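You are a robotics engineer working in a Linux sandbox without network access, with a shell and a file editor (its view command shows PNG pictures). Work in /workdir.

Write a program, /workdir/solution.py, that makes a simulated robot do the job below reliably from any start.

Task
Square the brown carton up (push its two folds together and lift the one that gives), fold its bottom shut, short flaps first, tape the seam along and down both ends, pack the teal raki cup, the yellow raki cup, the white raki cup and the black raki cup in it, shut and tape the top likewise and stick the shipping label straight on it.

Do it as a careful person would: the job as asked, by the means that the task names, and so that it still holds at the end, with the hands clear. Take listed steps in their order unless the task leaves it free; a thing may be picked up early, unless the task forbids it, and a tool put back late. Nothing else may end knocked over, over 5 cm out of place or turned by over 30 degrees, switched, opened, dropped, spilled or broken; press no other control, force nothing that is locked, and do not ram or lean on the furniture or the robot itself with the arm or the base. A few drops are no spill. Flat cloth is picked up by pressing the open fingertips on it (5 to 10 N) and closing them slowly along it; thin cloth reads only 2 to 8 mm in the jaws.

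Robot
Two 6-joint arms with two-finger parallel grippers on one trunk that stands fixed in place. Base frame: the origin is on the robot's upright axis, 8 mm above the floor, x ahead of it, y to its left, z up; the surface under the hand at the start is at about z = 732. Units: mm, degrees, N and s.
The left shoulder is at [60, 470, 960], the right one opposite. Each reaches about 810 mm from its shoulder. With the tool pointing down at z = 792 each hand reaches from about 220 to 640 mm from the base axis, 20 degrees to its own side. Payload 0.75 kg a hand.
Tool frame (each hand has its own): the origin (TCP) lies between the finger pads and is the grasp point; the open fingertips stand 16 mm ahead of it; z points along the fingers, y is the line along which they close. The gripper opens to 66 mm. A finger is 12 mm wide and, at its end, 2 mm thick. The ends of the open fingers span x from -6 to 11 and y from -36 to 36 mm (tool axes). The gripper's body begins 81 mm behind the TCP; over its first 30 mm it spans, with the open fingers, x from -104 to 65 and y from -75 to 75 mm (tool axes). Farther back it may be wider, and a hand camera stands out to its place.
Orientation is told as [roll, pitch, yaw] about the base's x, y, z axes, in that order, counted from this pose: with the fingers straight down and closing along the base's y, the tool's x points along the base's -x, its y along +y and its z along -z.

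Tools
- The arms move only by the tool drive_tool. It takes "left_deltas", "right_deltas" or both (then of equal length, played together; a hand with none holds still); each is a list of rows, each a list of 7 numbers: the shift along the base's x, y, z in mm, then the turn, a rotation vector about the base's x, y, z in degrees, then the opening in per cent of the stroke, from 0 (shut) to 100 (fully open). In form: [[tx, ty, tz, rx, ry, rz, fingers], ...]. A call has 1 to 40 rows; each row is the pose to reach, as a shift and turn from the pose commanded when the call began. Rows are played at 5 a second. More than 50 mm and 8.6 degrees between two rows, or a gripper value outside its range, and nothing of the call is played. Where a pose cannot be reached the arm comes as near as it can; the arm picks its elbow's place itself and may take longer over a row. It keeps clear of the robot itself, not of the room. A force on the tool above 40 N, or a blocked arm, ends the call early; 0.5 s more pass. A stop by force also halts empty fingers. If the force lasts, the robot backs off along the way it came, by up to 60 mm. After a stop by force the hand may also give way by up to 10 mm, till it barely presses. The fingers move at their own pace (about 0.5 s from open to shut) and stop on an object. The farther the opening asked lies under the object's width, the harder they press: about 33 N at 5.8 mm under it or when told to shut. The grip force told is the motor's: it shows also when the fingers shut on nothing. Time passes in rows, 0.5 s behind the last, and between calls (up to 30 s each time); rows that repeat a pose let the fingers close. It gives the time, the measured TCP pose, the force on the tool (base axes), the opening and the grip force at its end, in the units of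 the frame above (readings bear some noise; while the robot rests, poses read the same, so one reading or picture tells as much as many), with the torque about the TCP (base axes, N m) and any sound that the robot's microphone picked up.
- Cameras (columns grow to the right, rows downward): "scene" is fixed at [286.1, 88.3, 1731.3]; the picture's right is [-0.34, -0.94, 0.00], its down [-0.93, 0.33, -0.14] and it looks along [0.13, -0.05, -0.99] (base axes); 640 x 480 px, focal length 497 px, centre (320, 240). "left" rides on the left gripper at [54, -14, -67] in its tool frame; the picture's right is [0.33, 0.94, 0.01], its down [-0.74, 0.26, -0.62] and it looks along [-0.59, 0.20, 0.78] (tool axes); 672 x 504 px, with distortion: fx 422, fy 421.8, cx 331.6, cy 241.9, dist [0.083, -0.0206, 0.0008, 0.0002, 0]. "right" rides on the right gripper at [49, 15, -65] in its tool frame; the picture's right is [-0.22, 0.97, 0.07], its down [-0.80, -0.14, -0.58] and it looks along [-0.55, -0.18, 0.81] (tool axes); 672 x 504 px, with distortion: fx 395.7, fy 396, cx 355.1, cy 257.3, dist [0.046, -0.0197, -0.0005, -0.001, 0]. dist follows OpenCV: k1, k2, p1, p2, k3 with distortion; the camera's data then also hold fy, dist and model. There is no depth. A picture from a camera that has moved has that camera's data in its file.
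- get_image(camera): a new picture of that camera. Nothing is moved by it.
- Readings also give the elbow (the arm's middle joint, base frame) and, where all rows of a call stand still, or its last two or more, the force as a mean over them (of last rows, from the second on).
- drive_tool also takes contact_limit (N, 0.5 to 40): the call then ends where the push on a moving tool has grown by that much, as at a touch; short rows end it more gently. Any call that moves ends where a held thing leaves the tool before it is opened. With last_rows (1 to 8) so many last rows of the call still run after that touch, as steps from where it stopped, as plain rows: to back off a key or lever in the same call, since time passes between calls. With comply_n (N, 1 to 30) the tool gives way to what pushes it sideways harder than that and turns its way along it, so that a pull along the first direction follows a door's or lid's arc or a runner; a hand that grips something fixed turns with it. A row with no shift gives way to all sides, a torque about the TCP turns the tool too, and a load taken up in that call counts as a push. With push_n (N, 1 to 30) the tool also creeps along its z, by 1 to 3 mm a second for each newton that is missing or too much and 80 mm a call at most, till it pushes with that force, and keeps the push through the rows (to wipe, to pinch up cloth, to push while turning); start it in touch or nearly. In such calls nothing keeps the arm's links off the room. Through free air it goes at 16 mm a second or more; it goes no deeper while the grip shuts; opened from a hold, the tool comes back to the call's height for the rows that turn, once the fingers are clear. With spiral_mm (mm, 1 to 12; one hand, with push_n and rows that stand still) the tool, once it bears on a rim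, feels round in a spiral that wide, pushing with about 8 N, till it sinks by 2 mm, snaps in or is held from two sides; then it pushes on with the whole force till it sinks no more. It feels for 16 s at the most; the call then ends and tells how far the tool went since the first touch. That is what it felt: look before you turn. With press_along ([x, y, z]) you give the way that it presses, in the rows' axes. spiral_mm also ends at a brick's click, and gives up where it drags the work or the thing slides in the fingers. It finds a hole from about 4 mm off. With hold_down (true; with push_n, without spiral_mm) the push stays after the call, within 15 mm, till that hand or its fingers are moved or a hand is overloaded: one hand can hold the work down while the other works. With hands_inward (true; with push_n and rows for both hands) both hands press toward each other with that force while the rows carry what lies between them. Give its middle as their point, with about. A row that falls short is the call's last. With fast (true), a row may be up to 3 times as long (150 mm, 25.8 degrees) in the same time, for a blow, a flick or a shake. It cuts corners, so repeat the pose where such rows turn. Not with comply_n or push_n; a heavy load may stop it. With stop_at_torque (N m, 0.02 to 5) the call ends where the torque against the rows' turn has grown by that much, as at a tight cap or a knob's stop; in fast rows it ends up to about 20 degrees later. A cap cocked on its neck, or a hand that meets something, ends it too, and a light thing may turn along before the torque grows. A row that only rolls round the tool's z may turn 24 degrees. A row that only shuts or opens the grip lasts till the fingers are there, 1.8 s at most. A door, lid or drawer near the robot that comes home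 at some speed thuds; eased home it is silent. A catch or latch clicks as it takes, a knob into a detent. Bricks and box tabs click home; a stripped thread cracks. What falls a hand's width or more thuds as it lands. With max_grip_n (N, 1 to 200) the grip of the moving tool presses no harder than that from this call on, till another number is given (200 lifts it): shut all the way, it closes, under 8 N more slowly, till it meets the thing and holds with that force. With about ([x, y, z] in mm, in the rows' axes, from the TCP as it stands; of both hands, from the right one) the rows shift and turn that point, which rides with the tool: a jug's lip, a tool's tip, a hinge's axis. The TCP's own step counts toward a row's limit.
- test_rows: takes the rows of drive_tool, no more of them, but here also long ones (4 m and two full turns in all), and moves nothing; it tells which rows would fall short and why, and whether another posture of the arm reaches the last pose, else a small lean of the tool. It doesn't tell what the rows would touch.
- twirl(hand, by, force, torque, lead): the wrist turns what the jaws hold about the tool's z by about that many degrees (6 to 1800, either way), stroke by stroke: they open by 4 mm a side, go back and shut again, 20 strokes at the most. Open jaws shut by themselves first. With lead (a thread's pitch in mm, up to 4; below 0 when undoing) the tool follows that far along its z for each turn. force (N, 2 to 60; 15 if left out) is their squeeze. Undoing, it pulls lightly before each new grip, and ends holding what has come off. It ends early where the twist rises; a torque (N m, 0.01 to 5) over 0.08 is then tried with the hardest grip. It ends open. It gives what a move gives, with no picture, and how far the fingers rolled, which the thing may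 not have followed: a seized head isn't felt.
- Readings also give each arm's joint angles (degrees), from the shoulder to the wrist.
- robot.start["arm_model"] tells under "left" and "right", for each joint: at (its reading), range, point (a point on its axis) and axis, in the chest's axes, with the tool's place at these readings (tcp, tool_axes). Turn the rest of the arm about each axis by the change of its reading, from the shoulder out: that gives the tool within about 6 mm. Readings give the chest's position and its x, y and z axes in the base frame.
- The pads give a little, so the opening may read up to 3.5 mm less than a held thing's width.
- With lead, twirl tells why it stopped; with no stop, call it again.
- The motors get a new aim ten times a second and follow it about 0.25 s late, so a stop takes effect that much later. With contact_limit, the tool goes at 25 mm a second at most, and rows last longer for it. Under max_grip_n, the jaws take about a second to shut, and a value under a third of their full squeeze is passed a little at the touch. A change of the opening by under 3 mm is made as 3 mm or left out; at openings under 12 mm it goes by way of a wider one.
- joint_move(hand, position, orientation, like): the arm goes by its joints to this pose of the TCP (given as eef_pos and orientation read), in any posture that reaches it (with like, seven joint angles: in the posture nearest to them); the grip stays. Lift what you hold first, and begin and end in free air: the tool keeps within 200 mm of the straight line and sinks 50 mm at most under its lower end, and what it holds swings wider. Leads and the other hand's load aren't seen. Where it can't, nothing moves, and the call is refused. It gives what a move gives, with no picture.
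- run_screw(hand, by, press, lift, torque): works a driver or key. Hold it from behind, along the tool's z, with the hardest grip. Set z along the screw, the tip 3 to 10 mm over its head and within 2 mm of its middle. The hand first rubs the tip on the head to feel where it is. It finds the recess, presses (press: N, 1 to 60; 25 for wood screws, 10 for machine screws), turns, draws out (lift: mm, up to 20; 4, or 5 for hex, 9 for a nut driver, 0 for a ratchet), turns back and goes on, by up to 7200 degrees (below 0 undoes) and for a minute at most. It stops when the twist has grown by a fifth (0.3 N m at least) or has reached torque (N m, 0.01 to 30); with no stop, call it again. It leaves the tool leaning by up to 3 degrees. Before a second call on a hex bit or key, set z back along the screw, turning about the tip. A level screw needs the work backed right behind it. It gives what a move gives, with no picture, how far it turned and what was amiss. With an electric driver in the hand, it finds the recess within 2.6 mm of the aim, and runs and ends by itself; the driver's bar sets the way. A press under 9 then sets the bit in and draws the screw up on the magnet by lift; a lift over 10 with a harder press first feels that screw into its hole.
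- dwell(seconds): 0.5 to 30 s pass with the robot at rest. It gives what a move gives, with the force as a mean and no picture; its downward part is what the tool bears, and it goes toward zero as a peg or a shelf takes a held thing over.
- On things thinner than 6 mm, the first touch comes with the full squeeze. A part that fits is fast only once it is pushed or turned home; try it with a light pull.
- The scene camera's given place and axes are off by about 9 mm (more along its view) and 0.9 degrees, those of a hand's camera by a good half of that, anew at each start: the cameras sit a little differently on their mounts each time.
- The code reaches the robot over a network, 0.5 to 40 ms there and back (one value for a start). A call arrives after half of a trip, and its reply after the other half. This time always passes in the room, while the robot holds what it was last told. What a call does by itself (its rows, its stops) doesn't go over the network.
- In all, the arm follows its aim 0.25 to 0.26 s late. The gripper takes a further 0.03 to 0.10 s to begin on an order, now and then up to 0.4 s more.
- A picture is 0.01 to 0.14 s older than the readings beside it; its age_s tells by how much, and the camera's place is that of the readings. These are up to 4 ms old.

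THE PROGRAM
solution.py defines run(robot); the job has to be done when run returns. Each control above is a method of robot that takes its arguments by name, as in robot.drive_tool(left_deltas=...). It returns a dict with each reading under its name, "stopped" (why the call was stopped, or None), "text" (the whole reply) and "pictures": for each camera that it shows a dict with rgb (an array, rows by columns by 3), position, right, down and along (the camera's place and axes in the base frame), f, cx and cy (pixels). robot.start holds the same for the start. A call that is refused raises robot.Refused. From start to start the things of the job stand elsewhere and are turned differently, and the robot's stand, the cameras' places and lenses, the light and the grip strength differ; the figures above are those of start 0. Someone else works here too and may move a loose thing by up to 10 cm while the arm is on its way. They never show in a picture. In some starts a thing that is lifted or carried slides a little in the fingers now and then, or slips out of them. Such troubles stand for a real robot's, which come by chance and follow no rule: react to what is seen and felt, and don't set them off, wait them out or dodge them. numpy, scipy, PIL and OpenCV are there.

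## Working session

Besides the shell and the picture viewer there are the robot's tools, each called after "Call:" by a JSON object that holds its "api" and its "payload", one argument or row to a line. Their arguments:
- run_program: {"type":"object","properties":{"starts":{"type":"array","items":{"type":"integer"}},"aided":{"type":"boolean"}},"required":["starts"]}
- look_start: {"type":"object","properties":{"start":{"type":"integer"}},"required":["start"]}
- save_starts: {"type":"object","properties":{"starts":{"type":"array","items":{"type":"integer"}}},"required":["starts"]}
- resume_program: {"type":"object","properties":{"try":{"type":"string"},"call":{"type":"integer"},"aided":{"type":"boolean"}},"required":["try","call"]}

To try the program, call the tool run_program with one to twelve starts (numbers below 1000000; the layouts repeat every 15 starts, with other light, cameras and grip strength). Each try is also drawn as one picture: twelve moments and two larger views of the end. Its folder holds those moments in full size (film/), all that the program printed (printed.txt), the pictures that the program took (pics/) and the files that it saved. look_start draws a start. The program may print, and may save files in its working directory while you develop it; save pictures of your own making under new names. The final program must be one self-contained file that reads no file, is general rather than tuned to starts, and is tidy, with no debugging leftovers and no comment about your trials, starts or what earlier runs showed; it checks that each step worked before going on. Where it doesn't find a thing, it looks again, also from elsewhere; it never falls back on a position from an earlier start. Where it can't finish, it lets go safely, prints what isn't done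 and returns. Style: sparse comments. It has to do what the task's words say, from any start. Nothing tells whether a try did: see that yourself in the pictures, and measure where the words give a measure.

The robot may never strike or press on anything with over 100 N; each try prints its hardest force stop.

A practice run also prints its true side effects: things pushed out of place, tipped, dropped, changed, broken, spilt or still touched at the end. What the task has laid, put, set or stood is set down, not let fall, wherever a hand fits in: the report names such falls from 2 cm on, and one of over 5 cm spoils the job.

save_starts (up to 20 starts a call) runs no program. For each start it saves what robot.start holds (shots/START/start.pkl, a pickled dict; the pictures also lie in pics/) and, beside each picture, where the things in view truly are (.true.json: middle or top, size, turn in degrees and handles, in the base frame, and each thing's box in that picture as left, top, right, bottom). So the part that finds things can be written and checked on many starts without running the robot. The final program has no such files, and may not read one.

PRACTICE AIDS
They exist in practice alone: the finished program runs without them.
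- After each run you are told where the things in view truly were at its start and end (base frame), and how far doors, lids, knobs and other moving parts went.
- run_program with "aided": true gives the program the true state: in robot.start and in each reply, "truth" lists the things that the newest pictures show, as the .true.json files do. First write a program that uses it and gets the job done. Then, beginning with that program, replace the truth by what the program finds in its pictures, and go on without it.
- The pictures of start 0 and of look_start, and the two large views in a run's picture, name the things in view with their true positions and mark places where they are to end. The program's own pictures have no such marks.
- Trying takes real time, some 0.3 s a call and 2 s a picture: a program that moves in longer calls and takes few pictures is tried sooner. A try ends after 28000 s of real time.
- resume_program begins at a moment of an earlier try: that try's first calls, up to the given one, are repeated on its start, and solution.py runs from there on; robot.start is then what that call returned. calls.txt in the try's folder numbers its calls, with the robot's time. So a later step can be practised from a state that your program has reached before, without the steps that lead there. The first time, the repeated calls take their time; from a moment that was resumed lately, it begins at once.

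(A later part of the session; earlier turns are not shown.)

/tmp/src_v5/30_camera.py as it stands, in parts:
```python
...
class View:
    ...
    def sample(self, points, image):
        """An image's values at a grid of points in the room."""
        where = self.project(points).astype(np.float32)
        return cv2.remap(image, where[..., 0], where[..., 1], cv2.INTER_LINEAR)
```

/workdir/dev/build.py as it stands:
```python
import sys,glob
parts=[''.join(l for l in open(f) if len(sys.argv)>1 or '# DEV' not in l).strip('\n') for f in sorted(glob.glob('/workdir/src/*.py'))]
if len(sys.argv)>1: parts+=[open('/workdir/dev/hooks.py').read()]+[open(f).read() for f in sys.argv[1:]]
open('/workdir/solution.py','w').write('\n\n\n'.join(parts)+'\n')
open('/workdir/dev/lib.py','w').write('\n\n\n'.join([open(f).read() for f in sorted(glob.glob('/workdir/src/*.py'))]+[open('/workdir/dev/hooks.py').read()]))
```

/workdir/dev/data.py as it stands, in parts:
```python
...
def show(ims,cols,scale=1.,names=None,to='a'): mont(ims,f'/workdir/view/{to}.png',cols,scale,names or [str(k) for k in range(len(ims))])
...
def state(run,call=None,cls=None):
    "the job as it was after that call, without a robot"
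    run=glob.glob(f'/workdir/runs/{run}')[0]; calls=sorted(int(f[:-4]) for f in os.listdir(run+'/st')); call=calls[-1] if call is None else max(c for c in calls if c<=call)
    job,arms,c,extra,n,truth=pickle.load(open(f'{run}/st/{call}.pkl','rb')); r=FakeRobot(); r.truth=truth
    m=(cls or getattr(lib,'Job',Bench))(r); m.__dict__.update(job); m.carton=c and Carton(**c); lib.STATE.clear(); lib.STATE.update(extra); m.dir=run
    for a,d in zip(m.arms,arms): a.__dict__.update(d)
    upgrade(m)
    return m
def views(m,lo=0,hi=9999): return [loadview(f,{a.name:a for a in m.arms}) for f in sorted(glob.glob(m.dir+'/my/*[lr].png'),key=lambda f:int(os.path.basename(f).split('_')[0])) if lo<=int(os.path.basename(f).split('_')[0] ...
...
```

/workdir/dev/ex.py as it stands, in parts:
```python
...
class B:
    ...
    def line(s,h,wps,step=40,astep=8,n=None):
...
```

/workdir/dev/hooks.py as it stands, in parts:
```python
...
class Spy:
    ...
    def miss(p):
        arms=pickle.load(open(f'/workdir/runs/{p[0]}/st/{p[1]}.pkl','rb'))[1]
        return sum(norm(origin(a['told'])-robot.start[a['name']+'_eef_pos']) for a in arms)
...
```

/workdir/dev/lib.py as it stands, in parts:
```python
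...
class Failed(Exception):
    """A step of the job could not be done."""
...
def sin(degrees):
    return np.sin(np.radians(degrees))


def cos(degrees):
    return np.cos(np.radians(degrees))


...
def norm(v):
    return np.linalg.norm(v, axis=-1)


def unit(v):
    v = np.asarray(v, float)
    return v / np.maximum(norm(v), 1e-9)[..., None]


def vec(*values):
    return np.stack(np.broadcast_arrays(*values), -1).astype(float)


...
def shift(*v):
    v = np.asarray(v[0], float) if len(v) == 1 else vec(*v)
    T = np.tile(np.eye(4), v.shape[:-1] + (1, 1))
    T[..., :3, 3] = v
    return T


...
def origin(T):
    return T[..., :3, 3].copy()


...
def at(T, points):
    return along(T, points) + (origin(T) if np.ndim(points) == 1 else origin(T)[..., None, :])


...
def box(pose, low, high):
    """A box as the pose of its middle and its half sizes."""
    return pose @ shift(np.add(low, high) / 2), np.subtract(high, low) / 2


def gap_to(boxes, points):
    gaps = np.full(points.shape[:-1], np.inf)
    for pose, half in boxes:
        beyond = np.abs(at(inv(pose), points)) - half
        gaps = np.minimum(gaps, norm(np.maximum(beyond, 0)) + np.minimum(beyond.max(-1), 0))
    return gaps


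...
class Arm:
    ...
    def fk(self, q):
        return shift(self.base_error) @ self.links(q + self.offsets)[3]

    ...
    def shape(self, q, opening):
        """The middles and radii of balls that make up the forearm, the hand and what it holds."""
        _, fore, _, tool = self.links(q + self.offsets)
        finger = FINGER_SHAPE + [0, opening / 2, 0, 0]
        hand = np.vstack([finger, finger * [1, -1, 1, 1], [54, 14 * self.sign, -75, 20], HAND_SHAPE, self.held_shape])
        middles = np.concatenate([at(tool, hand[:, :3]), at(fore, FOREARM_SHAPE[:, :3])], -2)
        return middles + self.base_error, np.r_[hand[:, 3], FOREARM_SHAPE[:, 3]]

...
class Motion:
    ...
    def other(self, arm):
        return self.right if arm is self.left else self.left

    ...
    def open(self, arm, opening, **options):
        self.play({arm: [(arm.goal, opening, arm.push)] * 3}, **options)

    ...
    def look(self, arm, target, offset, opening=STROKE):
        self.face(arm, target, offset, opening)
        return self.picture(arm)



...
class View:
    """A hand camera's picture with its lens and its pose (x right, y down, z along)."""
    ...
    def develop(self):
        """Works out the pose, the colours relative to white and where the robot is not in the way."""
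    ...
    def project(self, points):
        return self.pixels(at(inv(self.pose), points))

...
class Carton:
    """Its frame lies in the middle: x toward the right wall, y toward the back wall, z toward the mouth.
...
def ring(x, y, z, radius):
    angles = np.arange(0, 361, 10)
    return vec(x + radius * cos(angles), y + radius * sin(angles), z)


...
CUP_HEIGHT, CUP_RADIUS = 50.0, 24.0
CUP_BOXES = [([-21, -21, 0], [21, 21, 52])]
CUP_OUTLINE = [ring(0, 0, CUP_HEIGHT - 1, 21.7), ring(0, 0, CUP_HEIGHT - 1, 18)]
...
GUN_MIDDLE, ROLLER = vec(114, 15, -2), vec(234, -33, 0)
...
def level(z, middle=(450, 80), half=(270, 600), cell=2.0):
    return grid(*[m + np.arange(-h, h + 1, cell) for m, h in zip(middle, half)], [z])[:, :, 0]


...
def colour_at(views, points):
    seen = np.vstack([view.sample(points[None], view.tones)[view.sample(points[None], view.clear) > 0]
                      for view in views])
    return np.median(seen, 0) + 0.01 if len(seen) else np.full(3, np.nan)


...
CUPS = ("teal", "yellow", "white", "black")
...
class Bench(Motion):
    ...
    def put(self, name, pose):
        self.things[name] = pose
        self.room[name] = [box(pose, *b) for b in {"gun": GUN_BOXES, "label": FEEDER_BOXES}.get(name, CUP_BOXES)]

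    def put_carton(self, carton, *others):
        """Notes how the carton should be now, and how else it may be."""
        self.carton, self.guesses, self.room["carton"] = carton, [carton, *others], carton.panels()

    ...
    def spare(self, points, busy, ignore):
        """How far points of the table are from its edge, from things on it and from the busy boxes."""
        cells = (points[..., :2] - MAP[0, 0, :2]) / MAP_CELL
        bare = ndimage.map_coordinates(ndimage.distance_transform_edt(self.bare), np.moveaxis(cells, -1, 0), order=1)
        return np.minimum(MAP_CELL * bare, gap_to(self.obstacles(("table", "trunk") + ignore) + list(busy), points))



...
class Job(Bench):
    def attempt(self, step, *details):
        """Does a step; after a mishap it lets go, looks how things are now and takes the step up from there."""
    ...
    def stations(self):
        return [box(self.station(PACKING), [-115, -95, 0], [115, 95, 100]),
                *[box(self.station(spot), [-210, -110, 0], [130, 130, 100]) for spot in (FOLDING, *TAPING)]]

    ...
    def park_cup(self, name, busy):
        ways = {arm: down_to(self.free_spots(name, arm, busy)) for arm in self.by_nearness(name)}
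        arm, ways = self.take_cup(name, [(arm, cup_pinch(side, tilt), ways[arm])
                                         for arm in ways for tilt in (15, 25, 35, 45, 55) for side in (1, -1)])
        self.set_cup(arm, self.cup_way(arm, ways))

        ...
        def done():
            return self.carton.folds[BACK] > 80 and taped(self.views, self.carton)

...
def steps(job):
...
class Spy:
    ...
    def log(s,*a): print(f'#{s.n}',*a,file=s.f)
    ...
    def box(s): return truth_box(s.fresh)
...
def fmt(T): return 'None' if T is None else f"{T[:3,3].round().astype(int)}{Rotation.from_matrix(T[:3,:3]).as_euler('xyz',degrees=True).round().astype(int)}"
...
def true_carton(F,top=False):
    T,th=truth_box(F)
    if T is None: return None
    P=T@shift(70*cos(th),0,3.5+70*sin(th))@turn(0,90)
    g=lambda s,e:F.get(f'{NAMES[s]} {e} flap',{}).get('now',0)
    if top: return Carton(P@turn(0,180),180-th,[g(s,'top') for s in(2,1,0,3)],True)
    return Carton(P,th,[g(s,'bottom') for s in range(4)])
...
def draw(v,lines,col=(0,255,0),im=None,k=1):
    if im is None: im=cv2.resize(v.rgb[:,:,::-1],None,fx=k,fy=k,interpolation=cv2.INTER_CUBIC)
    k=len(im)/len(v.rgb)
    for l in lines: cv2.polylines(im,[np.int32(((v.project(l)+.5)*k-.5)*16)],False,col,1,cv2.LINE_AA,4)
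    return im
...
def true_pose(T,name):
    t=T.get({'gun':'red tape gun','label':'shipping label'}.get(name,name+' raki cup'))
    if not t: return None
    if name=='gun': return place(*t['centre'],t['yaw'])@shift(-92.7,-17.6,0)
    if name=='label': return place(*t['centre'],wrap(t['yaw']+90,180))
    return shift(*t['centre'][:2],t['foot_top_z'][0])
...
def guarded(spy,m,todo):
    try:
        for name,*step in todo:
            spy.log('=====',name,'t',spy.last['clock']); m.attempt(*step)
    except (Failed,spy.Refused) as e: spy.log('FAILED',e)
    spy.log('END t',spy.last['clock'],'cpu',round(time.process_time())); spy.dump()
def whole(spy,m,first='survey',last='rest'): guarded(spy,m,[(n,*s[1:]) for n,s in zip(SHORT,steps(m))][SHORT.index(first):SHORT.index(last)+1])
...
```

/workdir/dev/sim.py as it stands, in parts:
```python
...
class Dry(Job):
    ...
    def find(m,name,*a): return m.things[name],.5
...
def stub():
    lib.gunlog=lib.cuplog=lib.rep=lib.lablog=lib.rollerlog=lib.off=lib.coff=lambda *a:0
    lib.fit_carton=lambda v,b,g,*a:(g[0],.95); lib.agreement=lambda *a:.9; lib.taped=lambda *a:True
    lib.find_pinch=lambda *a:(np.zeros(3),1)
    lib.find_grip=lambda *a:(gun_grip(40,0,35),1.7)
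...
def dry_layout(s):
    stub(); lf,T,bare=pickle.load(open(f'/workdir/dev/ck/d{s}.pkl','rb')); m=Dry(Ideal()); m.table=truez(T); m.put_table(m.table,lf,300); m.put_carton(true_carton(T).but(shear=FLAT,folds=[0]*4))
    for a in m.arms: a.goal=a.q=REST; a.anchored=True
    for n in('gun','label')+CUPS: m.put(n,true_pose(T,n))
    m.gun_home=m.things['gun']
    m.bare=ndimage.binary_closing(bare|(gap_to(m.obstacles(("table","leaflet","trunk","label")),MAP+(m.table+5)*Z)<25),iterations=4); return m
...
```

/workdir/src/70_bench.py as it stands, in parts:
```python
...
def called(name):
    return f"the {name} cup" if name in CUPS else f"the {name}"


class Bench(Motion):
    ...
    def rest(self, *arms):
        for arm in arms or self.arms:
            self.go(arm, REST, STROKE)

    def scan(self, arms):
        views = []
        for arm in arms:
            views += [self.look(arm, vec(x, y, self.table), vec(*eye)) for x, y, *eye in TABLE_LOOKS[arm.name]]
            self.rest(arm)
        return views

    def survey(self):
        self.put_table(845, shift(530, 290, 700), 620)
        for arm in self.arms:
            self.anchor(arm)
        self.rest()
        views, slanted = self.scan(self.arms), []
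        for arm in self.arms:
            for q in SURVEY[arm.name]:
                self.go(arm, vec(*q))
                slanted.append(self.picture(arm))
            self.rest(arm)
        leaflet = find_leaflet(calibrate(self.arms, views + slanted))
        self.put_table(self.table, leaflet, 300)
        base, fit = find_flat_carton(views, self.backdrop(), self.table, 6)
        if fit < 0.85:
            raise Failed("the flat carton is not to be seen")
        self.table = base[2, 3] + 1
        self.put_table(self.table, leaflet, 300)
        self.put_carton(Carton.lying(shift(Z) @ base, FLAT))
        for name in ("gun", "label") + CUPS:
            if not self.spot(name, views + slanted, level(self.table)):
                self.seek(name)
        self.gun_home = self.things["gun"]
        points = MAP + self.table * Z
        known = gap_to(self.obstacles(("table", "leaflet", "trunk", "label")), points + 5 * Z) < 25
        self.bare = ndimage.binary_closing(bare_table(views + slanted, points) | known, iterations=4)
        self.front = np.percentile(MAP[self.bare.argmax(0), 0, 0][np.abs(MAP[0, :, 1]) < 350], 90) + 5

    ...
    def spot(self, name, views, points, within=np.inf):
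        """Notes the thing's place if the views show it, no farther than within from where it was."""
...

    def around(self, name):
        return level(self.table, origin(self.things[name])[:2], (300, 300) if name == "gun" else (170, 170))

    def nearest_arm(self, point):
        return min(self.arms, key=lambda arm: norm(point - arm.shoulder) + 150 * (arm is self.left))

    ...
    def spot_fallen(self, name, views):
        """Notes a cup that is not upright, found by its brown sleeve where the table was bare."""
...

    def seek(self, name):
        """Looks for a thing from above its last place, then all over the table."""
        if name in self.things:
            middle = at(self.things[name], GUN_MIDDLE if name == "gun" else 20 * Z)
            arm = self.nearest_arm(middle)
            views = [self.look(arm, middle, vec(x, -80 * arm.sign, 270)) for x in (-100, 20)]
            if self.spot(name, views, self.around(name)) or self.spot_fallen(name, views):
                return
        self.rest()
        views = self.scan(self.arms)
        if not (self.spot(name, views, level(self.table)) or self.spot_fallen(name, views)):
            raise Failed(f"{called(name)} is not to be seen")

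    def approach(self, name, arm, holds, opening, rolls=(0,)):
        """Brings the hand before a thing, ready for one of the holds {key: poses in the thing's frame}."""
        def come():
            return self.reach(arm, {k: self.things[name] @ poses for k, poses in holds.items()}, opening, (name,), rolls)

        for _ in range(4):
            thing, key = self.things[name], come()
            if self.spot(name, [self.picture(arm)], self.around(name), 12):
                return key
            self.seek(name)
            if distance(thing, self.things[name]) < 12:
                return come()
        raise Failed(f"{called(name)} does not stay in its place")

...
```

```bash
cd /workdir/dev; rm -f /tmp/snap_*; cat > tstray.py <<'E'
# dry: a parked cup turns up 50..100 mm nearer the stations after a step
from sim import *
lib.retried=lambda m,e:notes.append(str(e)[-28:]+'@'+'/'.join(f.name for f in traceback.extract_tb(e.__traceback__)[1:4]))
Dry.choose=Job.choose
def save(m): return pickle.dumps(({k:v for k,v in vars(m).items() if k not in('robot','left','right','arms','carton','guesses')},[vars(a) for a in m.arms],vars(m.carton)))
def load(m,b):
    j,A,c=pickle.loads(b); vars(m).update(j); m.put_carton(Carton(**c))
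    for a,d in zip(m.arms,A): vars(a).update(d)
for s in eval(sys.argv[1]):
    rng=np.random.default_rng(s); m=dry_layout(s); notes=[]; whole(m.robot,m,'square','square'); b=save(m)
    for k in range(int(sys.argv[2])):
        load(m,b); notes=[]
        for _ in range(300):
            name=CUPS[rng.integers(4)]; a,d=rng.uniform(0,360),rng.uniform(50,100); P=shift(d*cos(a),d*sin(a),0)@m.things[name]
            if m.spare(origin(P)[None]+25*Z,(),(name,))[0]>30 and gap_to(m.stations(),origin(P))<CUP_RADIUS: break
        else: continue
        m.put(name,P); m.strays.add(name); res='ok'
        try:
            for st in steps(m)[2:5]: m.attempt(*st[1:])
            m.attempt(m.pack,name)
        except Failed as e: res='FAILED '+st[0]
        print(s,name,origin(P)[:2].round(),res,notes[:2],flush=True)
E
sed -i 's/lib.taped=lambda \*a:True/lib.taped=lambda v,c:c.folds[BACK]>80/' sim.py; (timeout 560 python tstray.py 'range(0,8)' 3 & timeout 560 python tstray.py 'range(8,15)' 3; wait) 2>&1 | cut -c1-200
```

```text
8 white [ 374. -152.] ok []
0 white [ 330. -118.] ok []
8 white [ 412. -144.] ok []
0 white [ 356. -114.] ok []
8 white [ 385. -147.] ok []
0 white [ 314. -113.] ok []
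9 white [514. -66.] ok []
1 teal [418. -90.] ok []
9 white [471. -74.] ok []
1 white [363. -88.] ok []
9 teal [ 418. -162.] ok []
1 white [365. -98.] ok []
10 black [ 384. -112.] ok []
2 teal [ 332. -108.] ok []
10 black [ 405. -139.] ok []
2 teal [ 363. -118.] ok []
10 teal [424. -88.] ok []
2 teal [ 363. -127.] ok []
11 black [ 422. -125.] ok []
11 black [ 408. -110.] ok []
11 black [ 391. -147.] ok []
4 white [495. -86.] ok []
4 white [506. -98.] ok []
4 white [522. -20.] ok []
12 yellow [435. -87.] ok []
12 yellow [464. -81.] ok []
12 yellow [424. -92.] ok []
6 white [ 366. -145.] ok []
13 yellow [ 416. -126.] ok []
6 teal [ 390. -136.] ok []
6 white [ 285. -118.] ok []
13 white [ 358. -144.] ok []
13 white [ 337. -137.] ok []
7 white [ 403. -152.] ok []
7 white [ 429. -134.] ok []
14 black [508. -66.] ok []
14 black [484. -93.] ok []
7 white [ 428. -127.] ok []
14 black [480. -91.] ok []
```

```bash
cd /workdir; cat > exp/x.py <<'E'
def run(robot):
    spy=Spy(robot); m=Job(spy); whole(spy,m,'survey','survey')
    free=m.free_spots
    for k,d in enumerate((0,18,36)):
        order=sorted(CUPS,key=lambda n:m.things[n][1,3]); name,other=order[-1],order[0]
        true=m.things[other]; away=max(free(other,m.right,[box(true,*CUP_BOXES[0])],5),key=lambda s:-abs(norm(s-origin(true))-90))
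        m.put(other,shift(away)); once=[origin(true)+d*unit(vec(400,-200,m.table)-origin(true)+.1*X)]
        def spots(*a):
            return once if not any(arm.held for arm in m.arms) and not STATE.get(k) else free(*a)
        def step():
            try: m.park_cup(name,m.stations())
            finally: STATE[k]=1
        m.free_spots=spots; spy.log('TEST',d,name,other,fmt(true),away)
        guarded(spy,m,[('park',step)]); m.free_spots=free
    whole(spy,m,'square','square')
E
python dev/build.py exp/x.py
```

```text
(no output)
```

Call:
{"api": "run_program", "payload": {
  "starts": [166,153],
  "aided": true
}}

```text
start 166: the simulator could not run this start; take another

start 153: the simulator could not run this start; take another
```

```bash
cd /workdir; ls -d runs/13[2-9]* 2>/dev/null; for d in runs/132_*; do ls $d; tail -3 $d/out.txt $d/printed.txt; done 2>&1 | cut -c1-200; free -m; df -h /workdir /tmp | cat; ps aux --sort=-rss | head -4 | cut -c1-150
```

```text
ls: cannot access 'runs/132_*': No such file or directory
tail: option used in invalid context -- 3
               total        used        free      shared  buff/cache   available
Mem:            3984         408        3457          13         394        3575
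Swap:              0           0           0
Filesystem      Size  Used Avail Use% Mounted on
/dev/vda        252G   25G   57G  31% /
/dev/vda        252G   25G   57G  31% /
USER       PID %CPU %MEM    VSZ   RSS TTY      STAT START   TIME COMMAND
root         1  0.4  0.3  69176 16136 ?        S<Ll Jan04   9:24 /process_api --firecracker-init --addr 0.0.0.0:2024 --max-ws-buffer-size 32768 --bloc
agent     9336  0.0  0.1   7112  4180 ?        R    18:50   0:00 ps aux --sort=-rss
```

```bash
cd /workdir; tail -16 solution.py | cut -c1-120; python -m py_compile solution.py && echo compiles; ls -d runs/13[2-9]* 2>/dev/null
```

```text
def run(robot):
    spy=Spy(robot); m=Job(spy); whole(spy,m,'survey','survey')
    free=m.free_spots
    for k,d in enumerate((0,18,36)):
        order=sorted(CUPS,key=lambda n:m.things[n][1,3]); name,other=order[-1],order[0]
        true=m.things[other]; away=max(free(other,m.right,[box(true,*CUP_BOXES[0])],5),key=lambda s:-abs(norm(s-origin(t
        m.put(other,shift(away)); once=[origin(true)+d*unit(vec(400,-200,m.table)-origin(true)+.1*X)]
        def spots(*a):
            return once if not any(arm.held for arm in m.arms) and not STATE.get(k) else free(*a)
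        def step():
            try: m.park_cup(name,m.stations())
            finally: STATE[k]=1
        m.free_spots=spots; spy.log('TEST',d,name,other,fmt(true),away)
        guarded(spy,m,[('park',step)]); m.free_spots=free
    whole(spy,m,'square','square')

compiles
```

Call:
{"api": "run_program", "payload": {
  "starts": [167,168],
  "aided": true
}}

```text
start 167: the program crashed; ended at 1915 s after 967 calls; force stops 0; side effects: none; picture: runs/133_start167/film.png
truly, at the start (base frame, mm): teal raki cup middle [293.0, -21.0, 759.0], turned 92.0 degrees; brown carton inside top [313.0, 206.0, 807.0], turned -17.0 degrees; yellow raki cup middle [289.0, 56.0, 759.0], turned -7.0 degrees; white raki cup middle [538.0, -15.0, 759.0], turned -163.0 degrees; black raki cup middle [279.0, -201.0, 759.0], turned -142.0 degrees; shipping label middle [467.0, -158.0, 809.0], turned -69.0 degrees; brown carton back bottom flap middle [435.0, 126.0, 744.0], turned to 0.0 degrees (shut 90.0, open 0.0); brown carton back wall middle [459.0, 204.0, 744.0], turned to 178.0 degrees (shut 90.0, open 0.0); brown carton front bottom flap middle [301.0, 166.0, 735.0], turned to -0.0 degrees (shut 90.0, open 0.0); brown carton left bottom flap middle [278.0, 177.0, 742.0], turned to 0.0 degrees (shut 90.0, open 0.0); brown carton left wall middle [301.0, 252.0, 742.0], turned to 2.0 degrees (shut 90.0, open 0.0); brown carton right bottom flap middle [460.0, 123.0, 738.0], turned to -0.0 degrees (shut 90.0, open 0.0); brown carton back top flap middle [482.0, 282.0, 744.0], turned to 0.0 degrees (shut 90.0, open 0.0); brown carton left top flap middle [323.0, 326.0, 742.0], turned to 0.0 degrees (shut 90.0, open 0.0); brown carton front top flap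 middle [348.0, 322.0, 735.0], turned to -0.0 degrees (shut 90.0, open 0.0); red tape gun middle [444.0, 459.0, 763.0], turned -43.0 degrees
truly, at the end (base frame, mm): teal raki cup middle [293.0, -21.0, 759.0], turned 92.0 degrees; brown carton inside top [313.0, 206.0, 807.0], turned -17.0 degrees; yellow raki cup middle [289.0, 56.0, 759.0], turned -7.0 degrees; white raki cup middle [538.0, -15.0, 759.0], turned -163.0 degrees; black raki cup middle [279.0, -201.0, 759.0], turned -142.0 degrees; shipping label middle [467.0, -158.0, 809.0], turned -69.0 degrees; blue t-shirt middle [401.0, -504.0, 760.0], its own corners (two of the hem, then the upper outer ends) [[345.0, -524.0, 739.0], [373.0, -479.0, 735.0], [408.0, -538.0, 735.0], [408.0, -359.0, 741.0]], the middle of its top edge [443.0, -469.0, 735.0], 20% lying open; red tape gun middle [444.0, 459.0, 763.0], turned -43.0 degrees; brown carton left top flap middle [323.0, 326.0, 742.0], turned to 0.0 degrees (shut 90.0, open 0.0); brown carton front top flap middle [348.0, 322.0, 735.0], turned to -0.0 degrees (shut 90.0, open 0.0); brown carton left wall middle [301.0, 252.0, 742.0], turned to 2.0 degrees (shut 90.0, open 0.0); brown carton back top flap middle [482.0, 282.0, 744.0], turned to 0.0 degrees (shut 90.0, open 0.0)
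truly, parts that move: brown carton back bottom flap turns from 90 (shut) to 0 (open) degrees: 0 at the start, 0 to 0 on the way, 0 at the end; brown carton back wall turns from 90 (shut) to 0 (open) degrees: 178 at the start, 178 to 178 on the way, 178 at the end; brown carton front bottom flap turns from 90 (shut) to 0 (open) degrees: -0 at the start, -0 to -0 on the way, -0 at the end; brown carton left bottom flap turns from 90 (shut) to 0 (open) degrees: 0 at the start, 0 to 0 on the way, 0 at the end; brown carton left wall turns from 90 (shut) to 0 (open) degrees: 2 at the start, 2 to 2 on the way, 2 at the end; brown carton right bottom flap turns from 90 (shut) to 0 (open) degrees: -0 at the start, -0 to -0 on the way, -0 at the end; brown carton back top flap turns from 90 (shut) to 0 (open) degrees: 0 at the start, 0 to 0 on the way, 0 at the end; brown carton left top flap turns from 90 (shut) to 0 (open) degrees: 0 at the start, 0 to 0 on the way, 0 at the end
Traceback (most recent call last):
  File "solution.py", line 2638, in run
    order=sorted(CUPS,key=lambda n:m.things[n][1,3]); name,other=order[-1],order[0]
  File "solution.py", line 2638, in <lambda>
    order=sorted(CUPS,key=lambda n:m.things[n][1,3]); name,other=order[-1],order[0]
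                                   ~~~~~~~~^^^
KeyError: 'yellow'

start 168: the program crashed; ended at 227 s after 116 calls; force stops 0; side effects: none; picture: runs/133_start168/film.png
truly, at the start (base frame, mm): brown carton middle [471.0, 156.0, 741.0], turned -95.0 degrees; teal raki cup middle [430.0, -141.0, 765.0], turned 25.0 degrees; brown carton inside top [432.0, 160.0, 813.0], turned -95.0 degrees; yellow raki cup middle [452.0, -264.0, 765.0], turned 112.0 degrees; white raki cup middle [488.0, -180.0, 765.0], turned 62.0 degrees; black raki cup middle [478.0, -359.0, 765.0], turned 111.0 degrees; shipping label middle [593.0, -312.0, 815.0], turned -50.0 degrees; brown carton back bottom flap middle [377.0, 25.0, 750.0], turned to 0.0 degrees (shut 90.0, open 0.0); brown carton front bottom flap middle [390.0, 164.0, 741.0], turned to -0.0 degrees (shut 90.0, open 0.0); brown carton left bottom flap middle [397.0, 189.0, 748.0], turned to 0.0 degrees (shut 90.0, open 0.0); brown carton right bottom flap middle [379.0, -1.0, 744.0], turned to -0.0 degrees (shut 90.0, open 0.0); brown carton back wall middle [458.0, 17.0, 750.0], turned to 178.0 degrees (shut 90.0, open 0.0); brown carton left wall middle [474.0, 181.0, 748.0], turned to 2.0 degrees (shut 90.0, open 0.0); brown carton right wall middle [456.0, -8.0, 744.0], turned to 2.0 degrees (shut 90.0, open 0.0); label feeder middle [613.0, -295.0, 777.0], turned -50.0 degrees; brown carton back top flap middle [539.0, 9.0, 750.0], turned to 0.0 degrees (shut 90.0, open 0.0)
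truly, at the end (base frame, mm): brown carton middle [471.0, 156.0, 741.0], turned -95.0 degrees; teal raki cup middle [430.0, -141.0, 765.0], turned 25.0 degrees; brown carton inside top [432.0, 160.0, 813.0], turned -95.0 degrees; yellow raki cup middle [452.0, -264.0, 765.0], turned 112.0 degrees; white raki cup middle [488.0, -180.0, 765.0], turned 62.0 degrees; black raki cup middle [478.0, -359.0, 765.0], turned 111.0 degrees; shipping label middle [593.0, -312.0, 815.0], turned -50.0 degrees; clay rosette middle [317.0, 580.0, 768.0], turned -83.0 degrees; clay leaf middle [399.0, 590.0, 768.0], turned -83.0 degrees; clay rosette middle [308.0, 657.0, 768.0], turned -83.0 degrees; slate slab middle [395.0, 629.0, 752.0], turned -83.0 degrees; clay leaf middle [390.0, 667.0, 768.0], turned -83.0 degrees; loop handle middle [481.0, 600.0, 778.0], turned 7.0 degrees; loop handle middle [472.0, 677.0, 778.0], turned 7.0 degrees; red tape gun middle [476.0, 387.0, 769.0], turned 6.0 degrees; blue t-shirt middle [614.0, -647.0, 766.0], its own corners (two of the hem, then the upper outer ends) [[562.0, -676.0, 745.0], [582.0, -627.0, 741.0], [627.0, -679.0, 741.0], [595.0, -502.0, 747.0]], the middle of its top edge [649.0, -605.0, 741.0], 20% lying open
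truly, parts that move: brown carton back bottom flap turns from 90 (shut) to 0 (open) degrees: 0 at the start, 0 to 0 on the way, 0 at the end; brown carton front bottom flap turns from 90 (shut) to 0 (open) degrees: -0 at the start, -0 to -0 on the way, -0 at the end; brown carton left bottom flap turns from 90 (shut) to 0 (open) degrees: 0 at the start, 0 to 0 on the way, 0 at the end; brown carton right bottom flap turns from 90 (shut) to 0 (open) degrees: -0 at the start, -0 to -0 on the way, -0 at the end; brown carton back wall turns from 90 (shut) to 0 (open) degrees: 178 at the start, 178 to 178 on the way, 178 at the end; brown carton left wall turns from 90 (shut) to 0 (open) degrees: 2 at the start, 2 to 2 on the way, 2 at the end; brown carton right wall turns from 90 (shut) to 0 (open) degrees: 2 at the start, 2 to 2 on the way, 2 at the end; brown carton back top flap turns from 90 (shut) to 0 (open) degrees: 0 at the start, 0 to 0 on the way, 0 at the end
, in _run_code
  File "solution.py", line 2647, in run
    guarded(spy,m,[('park',step)]); m.free_spots=free
    ~~~~~~~^^^^^^^^^^^^^^^^^^^^^^^
  File "solution.py", line 2599, in guarded
    spy.log('=====',name,'t',spy.last['clock']); m.attempt(*step)
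                                                 ~~~~~~~~~^^^^^^^
  File "solution.py", line 1580, in attempt
    return step(*details)
  File "solution.py", line 2644, in step
    try: m.park_cup(name,m.stations())
         ~~~~~~~~~~^^^^^^^^^^^^^^^^^^^
  File "solution.py", line 1728, in park_cup
    arm, ways = self.take_cup(name, [(arm, cup_pinch(side, tilt), ways[arm])
                ~~~~~~~~~~~~~^^^^^^^^^^^^^^^^^^^^^^^^^^^^^^^^^^^^^^^^^^^^^^^
                                     for arm in ways for tilt in (15, 25, 35, 45, 55) for side in (1, -1)])
                                     ^^^^^^^^^^^^^^^^^^^^^^^^^^^^^^^^^^^^^^^^^^^^^^^^^^^^^^^^^^^^^^^^^^^^^^
  File "solution.py", line 1775, in take_cup
    self.rest(self.other(arm))
    ~~~~~~~~~^^^^^^^^^^^^^^^^^
  File "solution.py", line 1331, in rest
    self.go(arm, REST, STROKE)
    ~~~~~~~^^^^^^^^^^^^^^^^^^^
  File "solution.py", line 490, in go
    self.play({arm: [(q, opening, np.zeros(6)) for q in angles]})
    ~~~~~~~~~^^^^^^^^^^^^^^^^^^^^^^^^^^^^^^^^^^^^^^^^^^^^^^^^^^^^
  File "solution.py", line 418, in play
    reply = self.take(self.robot.drive_tool(**deltas, **options))
                      ~~~~~~~~~~~~~~~~~~~~~^^^^^^^^^^^^^^^^^^^^^
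  File "solution.py", line 2502, in call
    s.dump(); s.n+=1; r=fn(**kw); s.note(r)
    ~~~~~~^^
  File "solution.py", line 2497, in dump
    if MOTION: os.makedirs('st',exist_ok=True); pickle.dump(({k:([vars(g) for g in v] if k=='guesses' else v) for k,v in MOTION[-1].__dict__.items() if k not in('robot','left','right','arms','carton','views')},[a.__dict__ for a in MOTION[-1].arms],getattr(MOTION[-1],'carton',None) and vars(MOTION[-1].carton),STATE,s.n,s.truth),open(f'st/{s.n}.pkl','wb'))
                                                ~~~~~~~~~~~^^^^^^^^^^^^^^^^^^^^^^^^^^^^^^^^^^^^^^^^^^^^^^^^^^^^^^^^^^^^^^^^^^^^^^^^^^^^^^^^^^^^^^^^^^^^^^^^^^^^^^^^^^^^^^^^^^^^^^^^^^^^^^^^^^^^^^^^^^^^^^^^^^^^^^^^^^^^^^^^^^^^^^^^^^^^^^^^^^^^^^^^^^^^^^^^^^^^^^^^^^^^^^^^^^^^^^^^^^^^^^^^^^^^^^^^^^^^^^^^^^^^^^^^^^^^^^^^^^^^^^^^^^^^^^^^^^^^^^^^^^^^^^^^^^^^^^^^^
AttributeError: Can't get local object 'run.<locals>.spots'
```

```bash
cd /workdir; grep -v ">>" runs/133_start167/out.txt | cut -c1-150 | head -24; ./p <<'E'
m=state('133_start167',118); V=views(m,0,118); print(len(V), fmt(m.carton.base), m.table)
T=dict(m.robot.truth); p=true_pose(T,'yellow'); print(fmt(p), fmt(true_carton(T).base))
ims=[];names=[]
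for v in V:
    c=v.project(origin(p)[None]+40*Z)[0]
    if 10<c[0]<660 and 10<c[1]<495:
        im=draw(v,[at(p,l) for l in CUP_OUTLINE[:1]]); ims.append(cv2.getRectSubPix(v.rgb[:,:,::-1].copy(),(160,160),tuple(map(float,c)))); names.append(v.name)
        print(v.name,(100*colour_at([v],at(p,ring(0,0,CUP_HEIGHT,19.8)))).round())
show(ims,6,1.3,names)
E
```

```text
#0 ===== survey t 0.0
#108 spot gun 27 [363 508 761][  0   0 -43] 0.43 [ 3.   0.7 -0.2 -0.3]
#108 spot label 27 [ 463 -161  807][ 0  0 22] 0.69 [-0.3 -1.1 -0.2  0.6]
#108 spot teal 27 [287 -25 732][0 0 0] 0.43 [-1.9 -2.2 -0.2  0. ]
#108 spot yellow 27 [282  56 732][0 0 0] 0.24 [-3.3  1.9 -0.2  0. ]
#143 spot yellow 9 [250 133 732][0 0 0] 0.16 [-34.4  78.7  -0.2   0. ]
#143 RETRY the yellow cup is not to be seen ['survey1361', 'seek1459']
#161 carton [388 223 738][ 90   0 -17] 2 [0. 0. 0. 0.] 0.98 off[  0.4  -2.9  -4.1   9.8 -61.4   8.6] true 90 [-0. -0.  0.  0.]
#271 spot gun 27 [363 508 760][  0   0 -43] 0.41 [ 2.9  0.7 -0.6 -0.3]
#271 spot label 27 [ 463 -161  806][ 0  0 22] 0.7 [-0.1 -1.6 -0.6  0.7]
#271 spot teal 27 [289 -24 731][0 0 0] 0.47 [ 0.4 -1.6 -0.6  0. ]
#271 spot yellow 27 [250 133 731][0 0 0] 0.16 [-34.6  78.5  -0.6   0. ]
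#307 spot yellow 9 None 0 None
#307 RETRY the yellow cup is not to be seen ['survey1361', 'seek1459']
#325 carton [388 223 737][ 90   0 -17] 2 [0. 0. 0. 0.] 0.98 off[  0.2  -3.2  -4.5   9.8 -61.4   8.6] true 90 [-0. -0.  0.  0.]
#438 spot gun 27 [363 508 760][  0   0 -43] 0.41 [ 2.5  0.4 -0.6 -0.4]
#438 spot label 27 [ 462 -162  806][ 0  0 22] 0.7 [-1.2 -2.5 -0.6  0.5]
#438 spot teal 27 [288 -25 731][0 0 0] 0.46 [-1.  -1.8 -0.6  0. ]
#438 spot yellow 27 [249 132 731][0 0 0] 0.16 [-35.8  77.6  -0.6   0. ]
#472 spot yellow 9 [361 100 731][0 0 0] 0.16 [76.5 46.1 -0.6  0. ]
#472 RETRY the yellow cup is not to be seen ['survey1361', 'seek1459']
#490 carton [387 222 737][ 90   0 -17] 2 [0. 0. 0. 0.] 0.98 off[ -0.5  -3.9  -4.5   9.8 -61.4   8.6] true 90 [-0. -0.  0.  0.]
#597 spot gun 27 [363 508 760][  0   0 -43] 0.42 [ 2.8  0.9 -0.4 -0.3]
#597 spot label 27 [ 463 -162  806][ 0  0 22] 0.68 [-0.1 -1.7 -0.4  0.7]
29 [321 243 732][  0   0 -17] 731.6184773226106
[289  56 734][0 0 0] [325 244 734][  0   0 -17]
017_l [77. 57.  8.]
035_r [102.  79.  10.]
052_l [nan nan nan]
```

View /workdir/view/a.png

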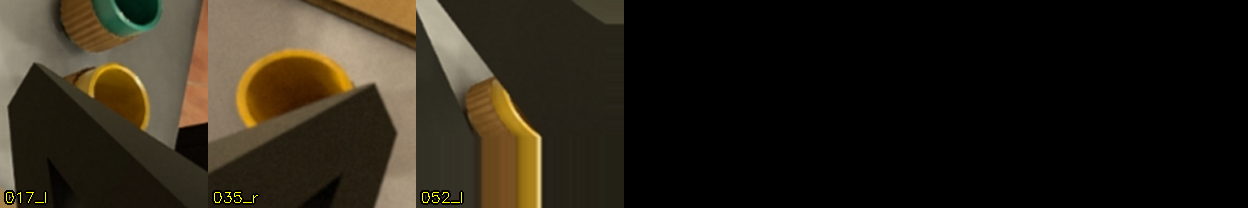

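```bash
cd /workdir; cat src/30_camera.py | sed -n 1,62p; ./p <<'E'
P=level(790,(450,80),(270,680),10); C9=[];C27=[];cups=[]
for run in sorted(glob.glob('/workdir/runs/129_*'))+['/workdir/runs/133_start167']:
    m=state(os.path.basename(run),112); V=views(m,0,120)[:27]
    c=np.array([ndimage.binary_erosion(v.sample(P,v.clear)>0,iterations=2,border_value=1) for v in V]); C9.append(c[:9].sum(0)); C27.append(c.sum(0))
for f in glob.glob('/workdir/shots/*/pics/*.true.json')+glob.glob('/workdir/runs/1[12]*/my/0[234]*.json'):
    d=json.load(open(f)); T=d.get('things') or list((d.get('truth') or {}).values())
    cups+=[t['centre'][:2] if 'centre' in t else t['middle'][:2] for t in T if 'raki' in t['name']]
cups=np.unique(np.round(np.array(cups)/5)*5,axis=0); print(len(cups),cups.min(0),cups.max(0))
ims=[]
for c in (np.min(C9,0),np.min(C27,0),C27[-1]):
    im=cv2.applyColorMap(np.uint8(c.clip(0,5)*51),cv2.COLORMAP_VIRIDIS); im=cv2.resize(im,None,fx=6,fy=6,interpolation=0)
    for x,y in cups: cv2.circle(im,(int((y+600)*.6)+3,int((x-180)*.6)+3),3,(0,0,255),-1)
    for y in range(-400,701,200): cv2.putText(im,str(y),(int((y+600)*.6),325),0,.4,(255,255,255))
    for x in range(200,701,100): cv2.putText(im,str(x),(0,int((x-180)*.6)+5),0,.4,(255,255,255))
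    ims.append(im)
show(ims,1,1,['min scan','min survey','167'])
E
```

```text
# ----------------------------------------------------------------- cameras

FINGER = np.linspace([[-6, -1, 17.5], [9, -1, 17.5], [9, 3.5, 17.5], [-6, 3.5, 17.5]],
                     [[-33, -1, -55], [36, -1, -55], [36, 33, -55], [-33, 33, -55]], 8).reshape(-1, 3)


class View:
    """A hand camera's picture with its lens and its pose (x right, y down, z along)."""

    def __init__(self, picture, arm, other):
        self.rgb = picture["rgb"]
        self.focal = vec(picture["f"], picture.get("fy", picture["f"]))
        self.centre = vec(picture["cx"], picture["cy"])
        self.lens = np.array(picture.get("dist", np.zeros(5)), float)
        self.arm, self.q, self.width = arm, arm.q, arm.width
        self.mount = inv(arm.links(arm.q)[3]) @ camera_place(picture)
        self.balls = [*zip(*other.shape(other.q, other.width)), *zip(at(arm.pose, arm.held_shape[:, :3]), arm.held_shape[:, 3])]
        self.develop()

    def develop(self):
        """Works out the pose, the colours relative to white and where the robot is not in the way."""
        self.pose = self.arm.camera(self.q, self.mount)
        self.tones = np.float32(self.rgb / self.arm.white)
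        self.clear = np.ones(self.rgb.shape[:2], np.uint8)
        for side in (1, -1):
            self.mask(at(self.arm.fk(self.q), (FINGER + Y * self.width / 2) * [1, side, 1]))
        for middle, radius in self.balls:
            local = at(inv(self.pose), middle)
            if local[2] > 1.5 * radius:
                self.mask(at(self.pose @ frame(local, local, X), ring(0, 0, 0, 1.2 * radius)))

    def mask(self, points):
        cv2.fillConvexPoly(self.clear, cv2.convexHull(np.int32(self.project(points))), 0)

    def unmask(self):
        self.balls = []
        self.develop()

    def pixels(self, local):
        depth = np.maximum(local[..., 2], 1e-3)
        x, y = np.clip(local[..., 0] / depth, -9, 9), np.clip(local[..., 1] / depth, -9, 9)
        k1, k2, p1, p2, _ = self.lens
        r2 = np.minimum(x * x + y * y, 2)
        k = 1 + k1 * r2 + k2 * r2 * r2
        bent = np.stack([x * k + 2 * p1 * x * y + p2 * (r2 + 2 * x * x),
                         y * k + 2 * p2 * x * y + p1 * (r2 + 2 * y * y)], -1)
        return bent * self.focal + self.centre

    def project(self, points):
        return self.pixels(at(inv(self.pose), points))

    def bearings(self, pixels):
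        K = np.array([[self.focal[0], 0, self.centre[0]], [0, self.focal[1], self.centre[1]], [0, 0, 1]])
        flat = cv2.undistortPoints(np.array(pixels, float).reshape(-1, 1, 2), K, self.lens).reshape(-1, 2)
        return unit(np.c_[flat, np.ones(len(flat))])

    def sample(self, points, image):
        """An image's values at a grid of points in the room."""
        where = self.project(points).astype(np.float32)
        return cv2.remap(image, where[..., 0], where[..., 1], cv2.INTER_LINEAR)
61 [ 280. -395.] [610. 185.]
```

View /workdir/view/a.png

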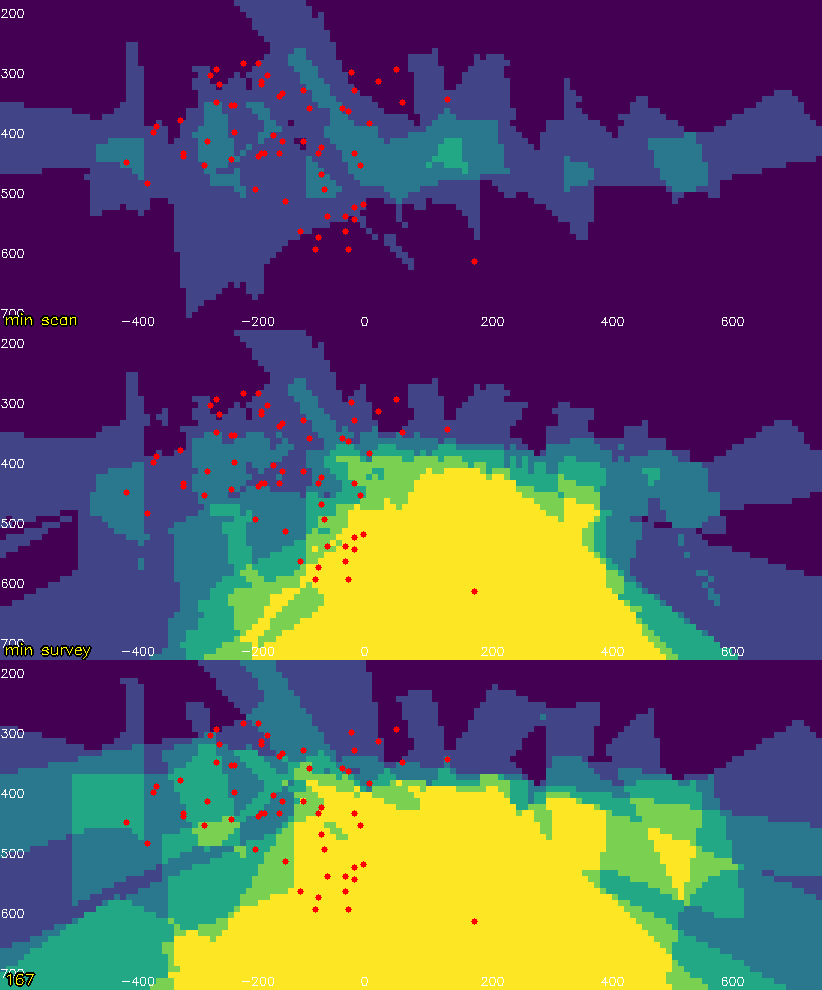

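```bash
cd /workdir; ./p <<'E'
ims=[];names=[];done=set()
for run in sorted(glob.glob('/workdir/runs/12[79]_*'))[::-1]:
    s=int(run.split('start')[1])
    if s%15 in done: continue
    done.add(s%15); m=state(os.path.basename(run),125); V=views(m,0,120)[:27]; P=level(m.table,(300,80),(160,680),4)
    num=0;den=1e-6
    for v in V:
        w=v.sample(P,v.clear)*unit(origin(v.pose)-P)[...,2]**4; num=num+w[...,None]*v.sample(P,v.tones); den=den+w
    im=np.uint8((num/den[...,None]*200).clip(0,255))[:,:,::-1].copy()
    b=np.zeros(im.shape[:2],np.uint8); b[10:]=m.bare[:len(b)-10]; cv2.drawContours(im,cv2.findContours(b,cv2.RETR_LIST,1)[0],-1,(0,255,0),1)
    cv2.line(im,(0,30),(400,30),(255,0,0)); ims.append(im); names.append(f'{s} front {m.front:.0f}')
show(ims,3,1.3,names)
E
```

```text
(no output)
```

View /workdir/view/a.png

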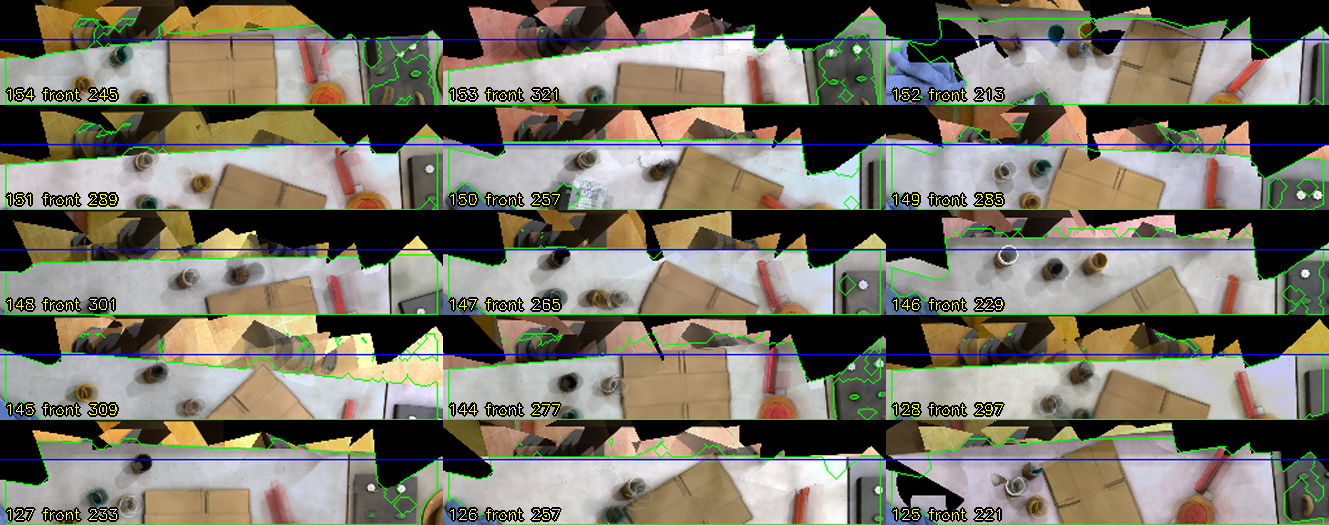

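```bash
cd /workdir; grep -h " spot \(teal\|yellow\|white\|black\) 27" runs/1[012]?_*/out.txt | sed 's/.*\]\[0 0 0\] //' | awk '{print $1}' | sort -n | head -14 | tr '\n' ' '; grep " spot \(teal\|yellow\|white\|black\) 27" runs/1[012]?_*/out.txt | grep "\] 0\.\([012]\|3[0-6 ]\)\|None" | cut -c6-100 | head -14; python - <<'E'
import sys; sys.path.insert(0,'dev'); from ed import *
rp('70','''    def scan(self, arms):
        views = []
        for arm in arms:''','''    def scan(self):
        views = []
        for arm in self.arms:''')
rp('70','self.scan(self.arms), []','self.scan(), []')
rp('70','''    def survey(self):''','''    def fill_in(self, views):
        """Adds views of those parts of the table that the views miss."""
        points = level(self.table + CUP_HEIGHT, (430, 60), (170, 520), 10)
        for _ in range(10):
            seen = [ndimage.binary_erosion(view.sample(points, view.clear), iterations=2, border_value=1) for view in views]
            missed = ~np.any(seen, 0) & (gap_to(self.room["leaflet"], points) > CUP_RADIUS)
            if not missed.any():
                break
            point = points[missed][ndimage.gaussian_filter(np.float32(missed), 4, mode="constant")[missed].argmax()]
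            arm = self.nearest_arm(point)
            self.rest(self.other(arm))
            views.append(self.look(arm, point, vec(200 - point[0] / 2, -80 * arm.sign, 240)))
            self.robot.log('fill', point, missed.sum())  # DEV
        return views

    def survey(self):''')
rp('70','''    def around(self, name):
        return level(self.table, origin(self.things[name])[:2], (300, 300) if name == "gun" else (170, 170))''','''    def around(self, name, pose=None):
        middle = origin(self.things[name] if pose is None else pose)
        return level(self.table, middle[:2], (300, 300) if name == "gun" else (170, 170))''')
ct('70','    def seek(self, name):','    def approach(','''    def look_closely(self, name, pose):
        """Whether the thing is found from above that pose."""
        middle = at(pose, GUN_MIDDLE if name == "gun" else 20 * Z)
        arm = self.nearest_arm(middle)
        views = [self.look(arm, middle, vec(x, -80 * arm.sign, 270)) for x in (-100, 20)]
        return self.spot(name, views, self.around(name, pose)) or self.spot_fallen(name, views)

    def seek(self, name):
        """Looks for a thing at its last place, then all over the table, then where something faintly like it shows."""
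        if name in self.things and self.look_closely(name, self.things[name]):
            return
        self.rest()
        views = self.fill_in(self.scan())
        self.rest()
        if self.spot(name, views, level(self.table)) or self.spot_fallen(name, views):
            return
        pose, fit = self.find(name, views, level(self.table))
        if not (fit > 0.1 and self.look_closely(name, pose)):
            raise Failed(f"{called(name)} is not to be seen")

''')
E
grep -n "scan(" src/*.py dev/hooks.py; sed -n '/def look_closely/,/def approach/p' src/70_bench.py | tail -8; python dev/build.py exp/all.py; cd dev; cat > tfill.py <<'E'
from sim import *
class V:
    def __init__(s,a,m):
        p=dict(m.robot.start['pictures'][a.name]); v=View(p,a,m.other(a)); v.mount=MNT[a.name]; v.develop(); s.v=v
m0=state('133_start167',118); W=views(m0,0,40); MNT={}
for s in eval(sys.argv[1]):
    m=dry_layout(s); m.robot.loud=False; pts=[]
    def picture(a):
        v=View(dict(m.robot.start['pictures'][a.name]),a,m.other(a)); cam=a.camera; a.camera=lambda q,mt:a.fk(q)@a.mount; v.develop(); del a.camera; return v
    m.picture=picture; m.robot.log=lambda *a:pts.append((*a[1][:2].astype(int).tolist(),int(a[2])))
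    try: Vs=m.fill_in(m.scan()); m.rest(); print(s,pts)
    except Failed as e: print(s,e,pts)
E
timeout 500 python tfill.py '[0,2,5,8,13]' | cut -c1-220
```

```text
0.41 0.42 0.43 0.43 0.44 0.44 0.44 0.45 0.46 0.46 0.48 0.48 0.48 0.48 src/70_bench.py:42:    def scan(self):
src/70_bench.py:69:        views, slanted = self.scan(), []
src/70_bench.py:185:        views = self.fill_in(self.scan())
        self.rest()
        if self.spot(name, views, level(self.table)) or self.spot_fallen(name, views):
            return
        pose, fit = self.find(name, views, level(self.table))
        if not (fit > 0.1 and self.look_closely(name, pose)):
            raise Failed(f"{called(name)} is not to be seen")

    def approach(self, name, arm, holds, opening, rolls=(0,)):
0 [(310, 530, 526), (580, 440, 273), (300, -440, 164), (330, 50, 112), (570, 120, 83), (390, 420, 60), (360, 530, 32), (350, -300, 20), (590, 520, 13), (380, 260, 7)]
2 [(310, 530, 498), (580, 440, 245), (300, -440, 154), (330, 50, 102), (390, 420, 73), (560, 130, 29), (350, -300, 16), (590, 520, 9), (270, 30, 3), (600, -350, 1)]
5 [(310, 530, 465), (300, -440, 212), (570, 140, 160), (560, 430, 123), (330, 50, 90), (390, 410, 61), (400, 270, 19), (350, -300, 10), (270, 30, 3), (600, -350, 1)]
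8 [(310, 530, 511), (580, 440, 258), (300, -440, 160), (330, 50, 108), (390, 420, 79), (560, 120, 35), (350, -300, 16), (590, 520, 9), (270, 30, 3), (600, -350, 1)]
13 [(310, 530, 526), (580, 440, 273), (300, -440, 164), (330, 50, 112), (570, 120, 83), (390, 420, 60), (360, 530, 32), (350, -300, 20), (590, 520, 13), (380, 260, 7)]
```

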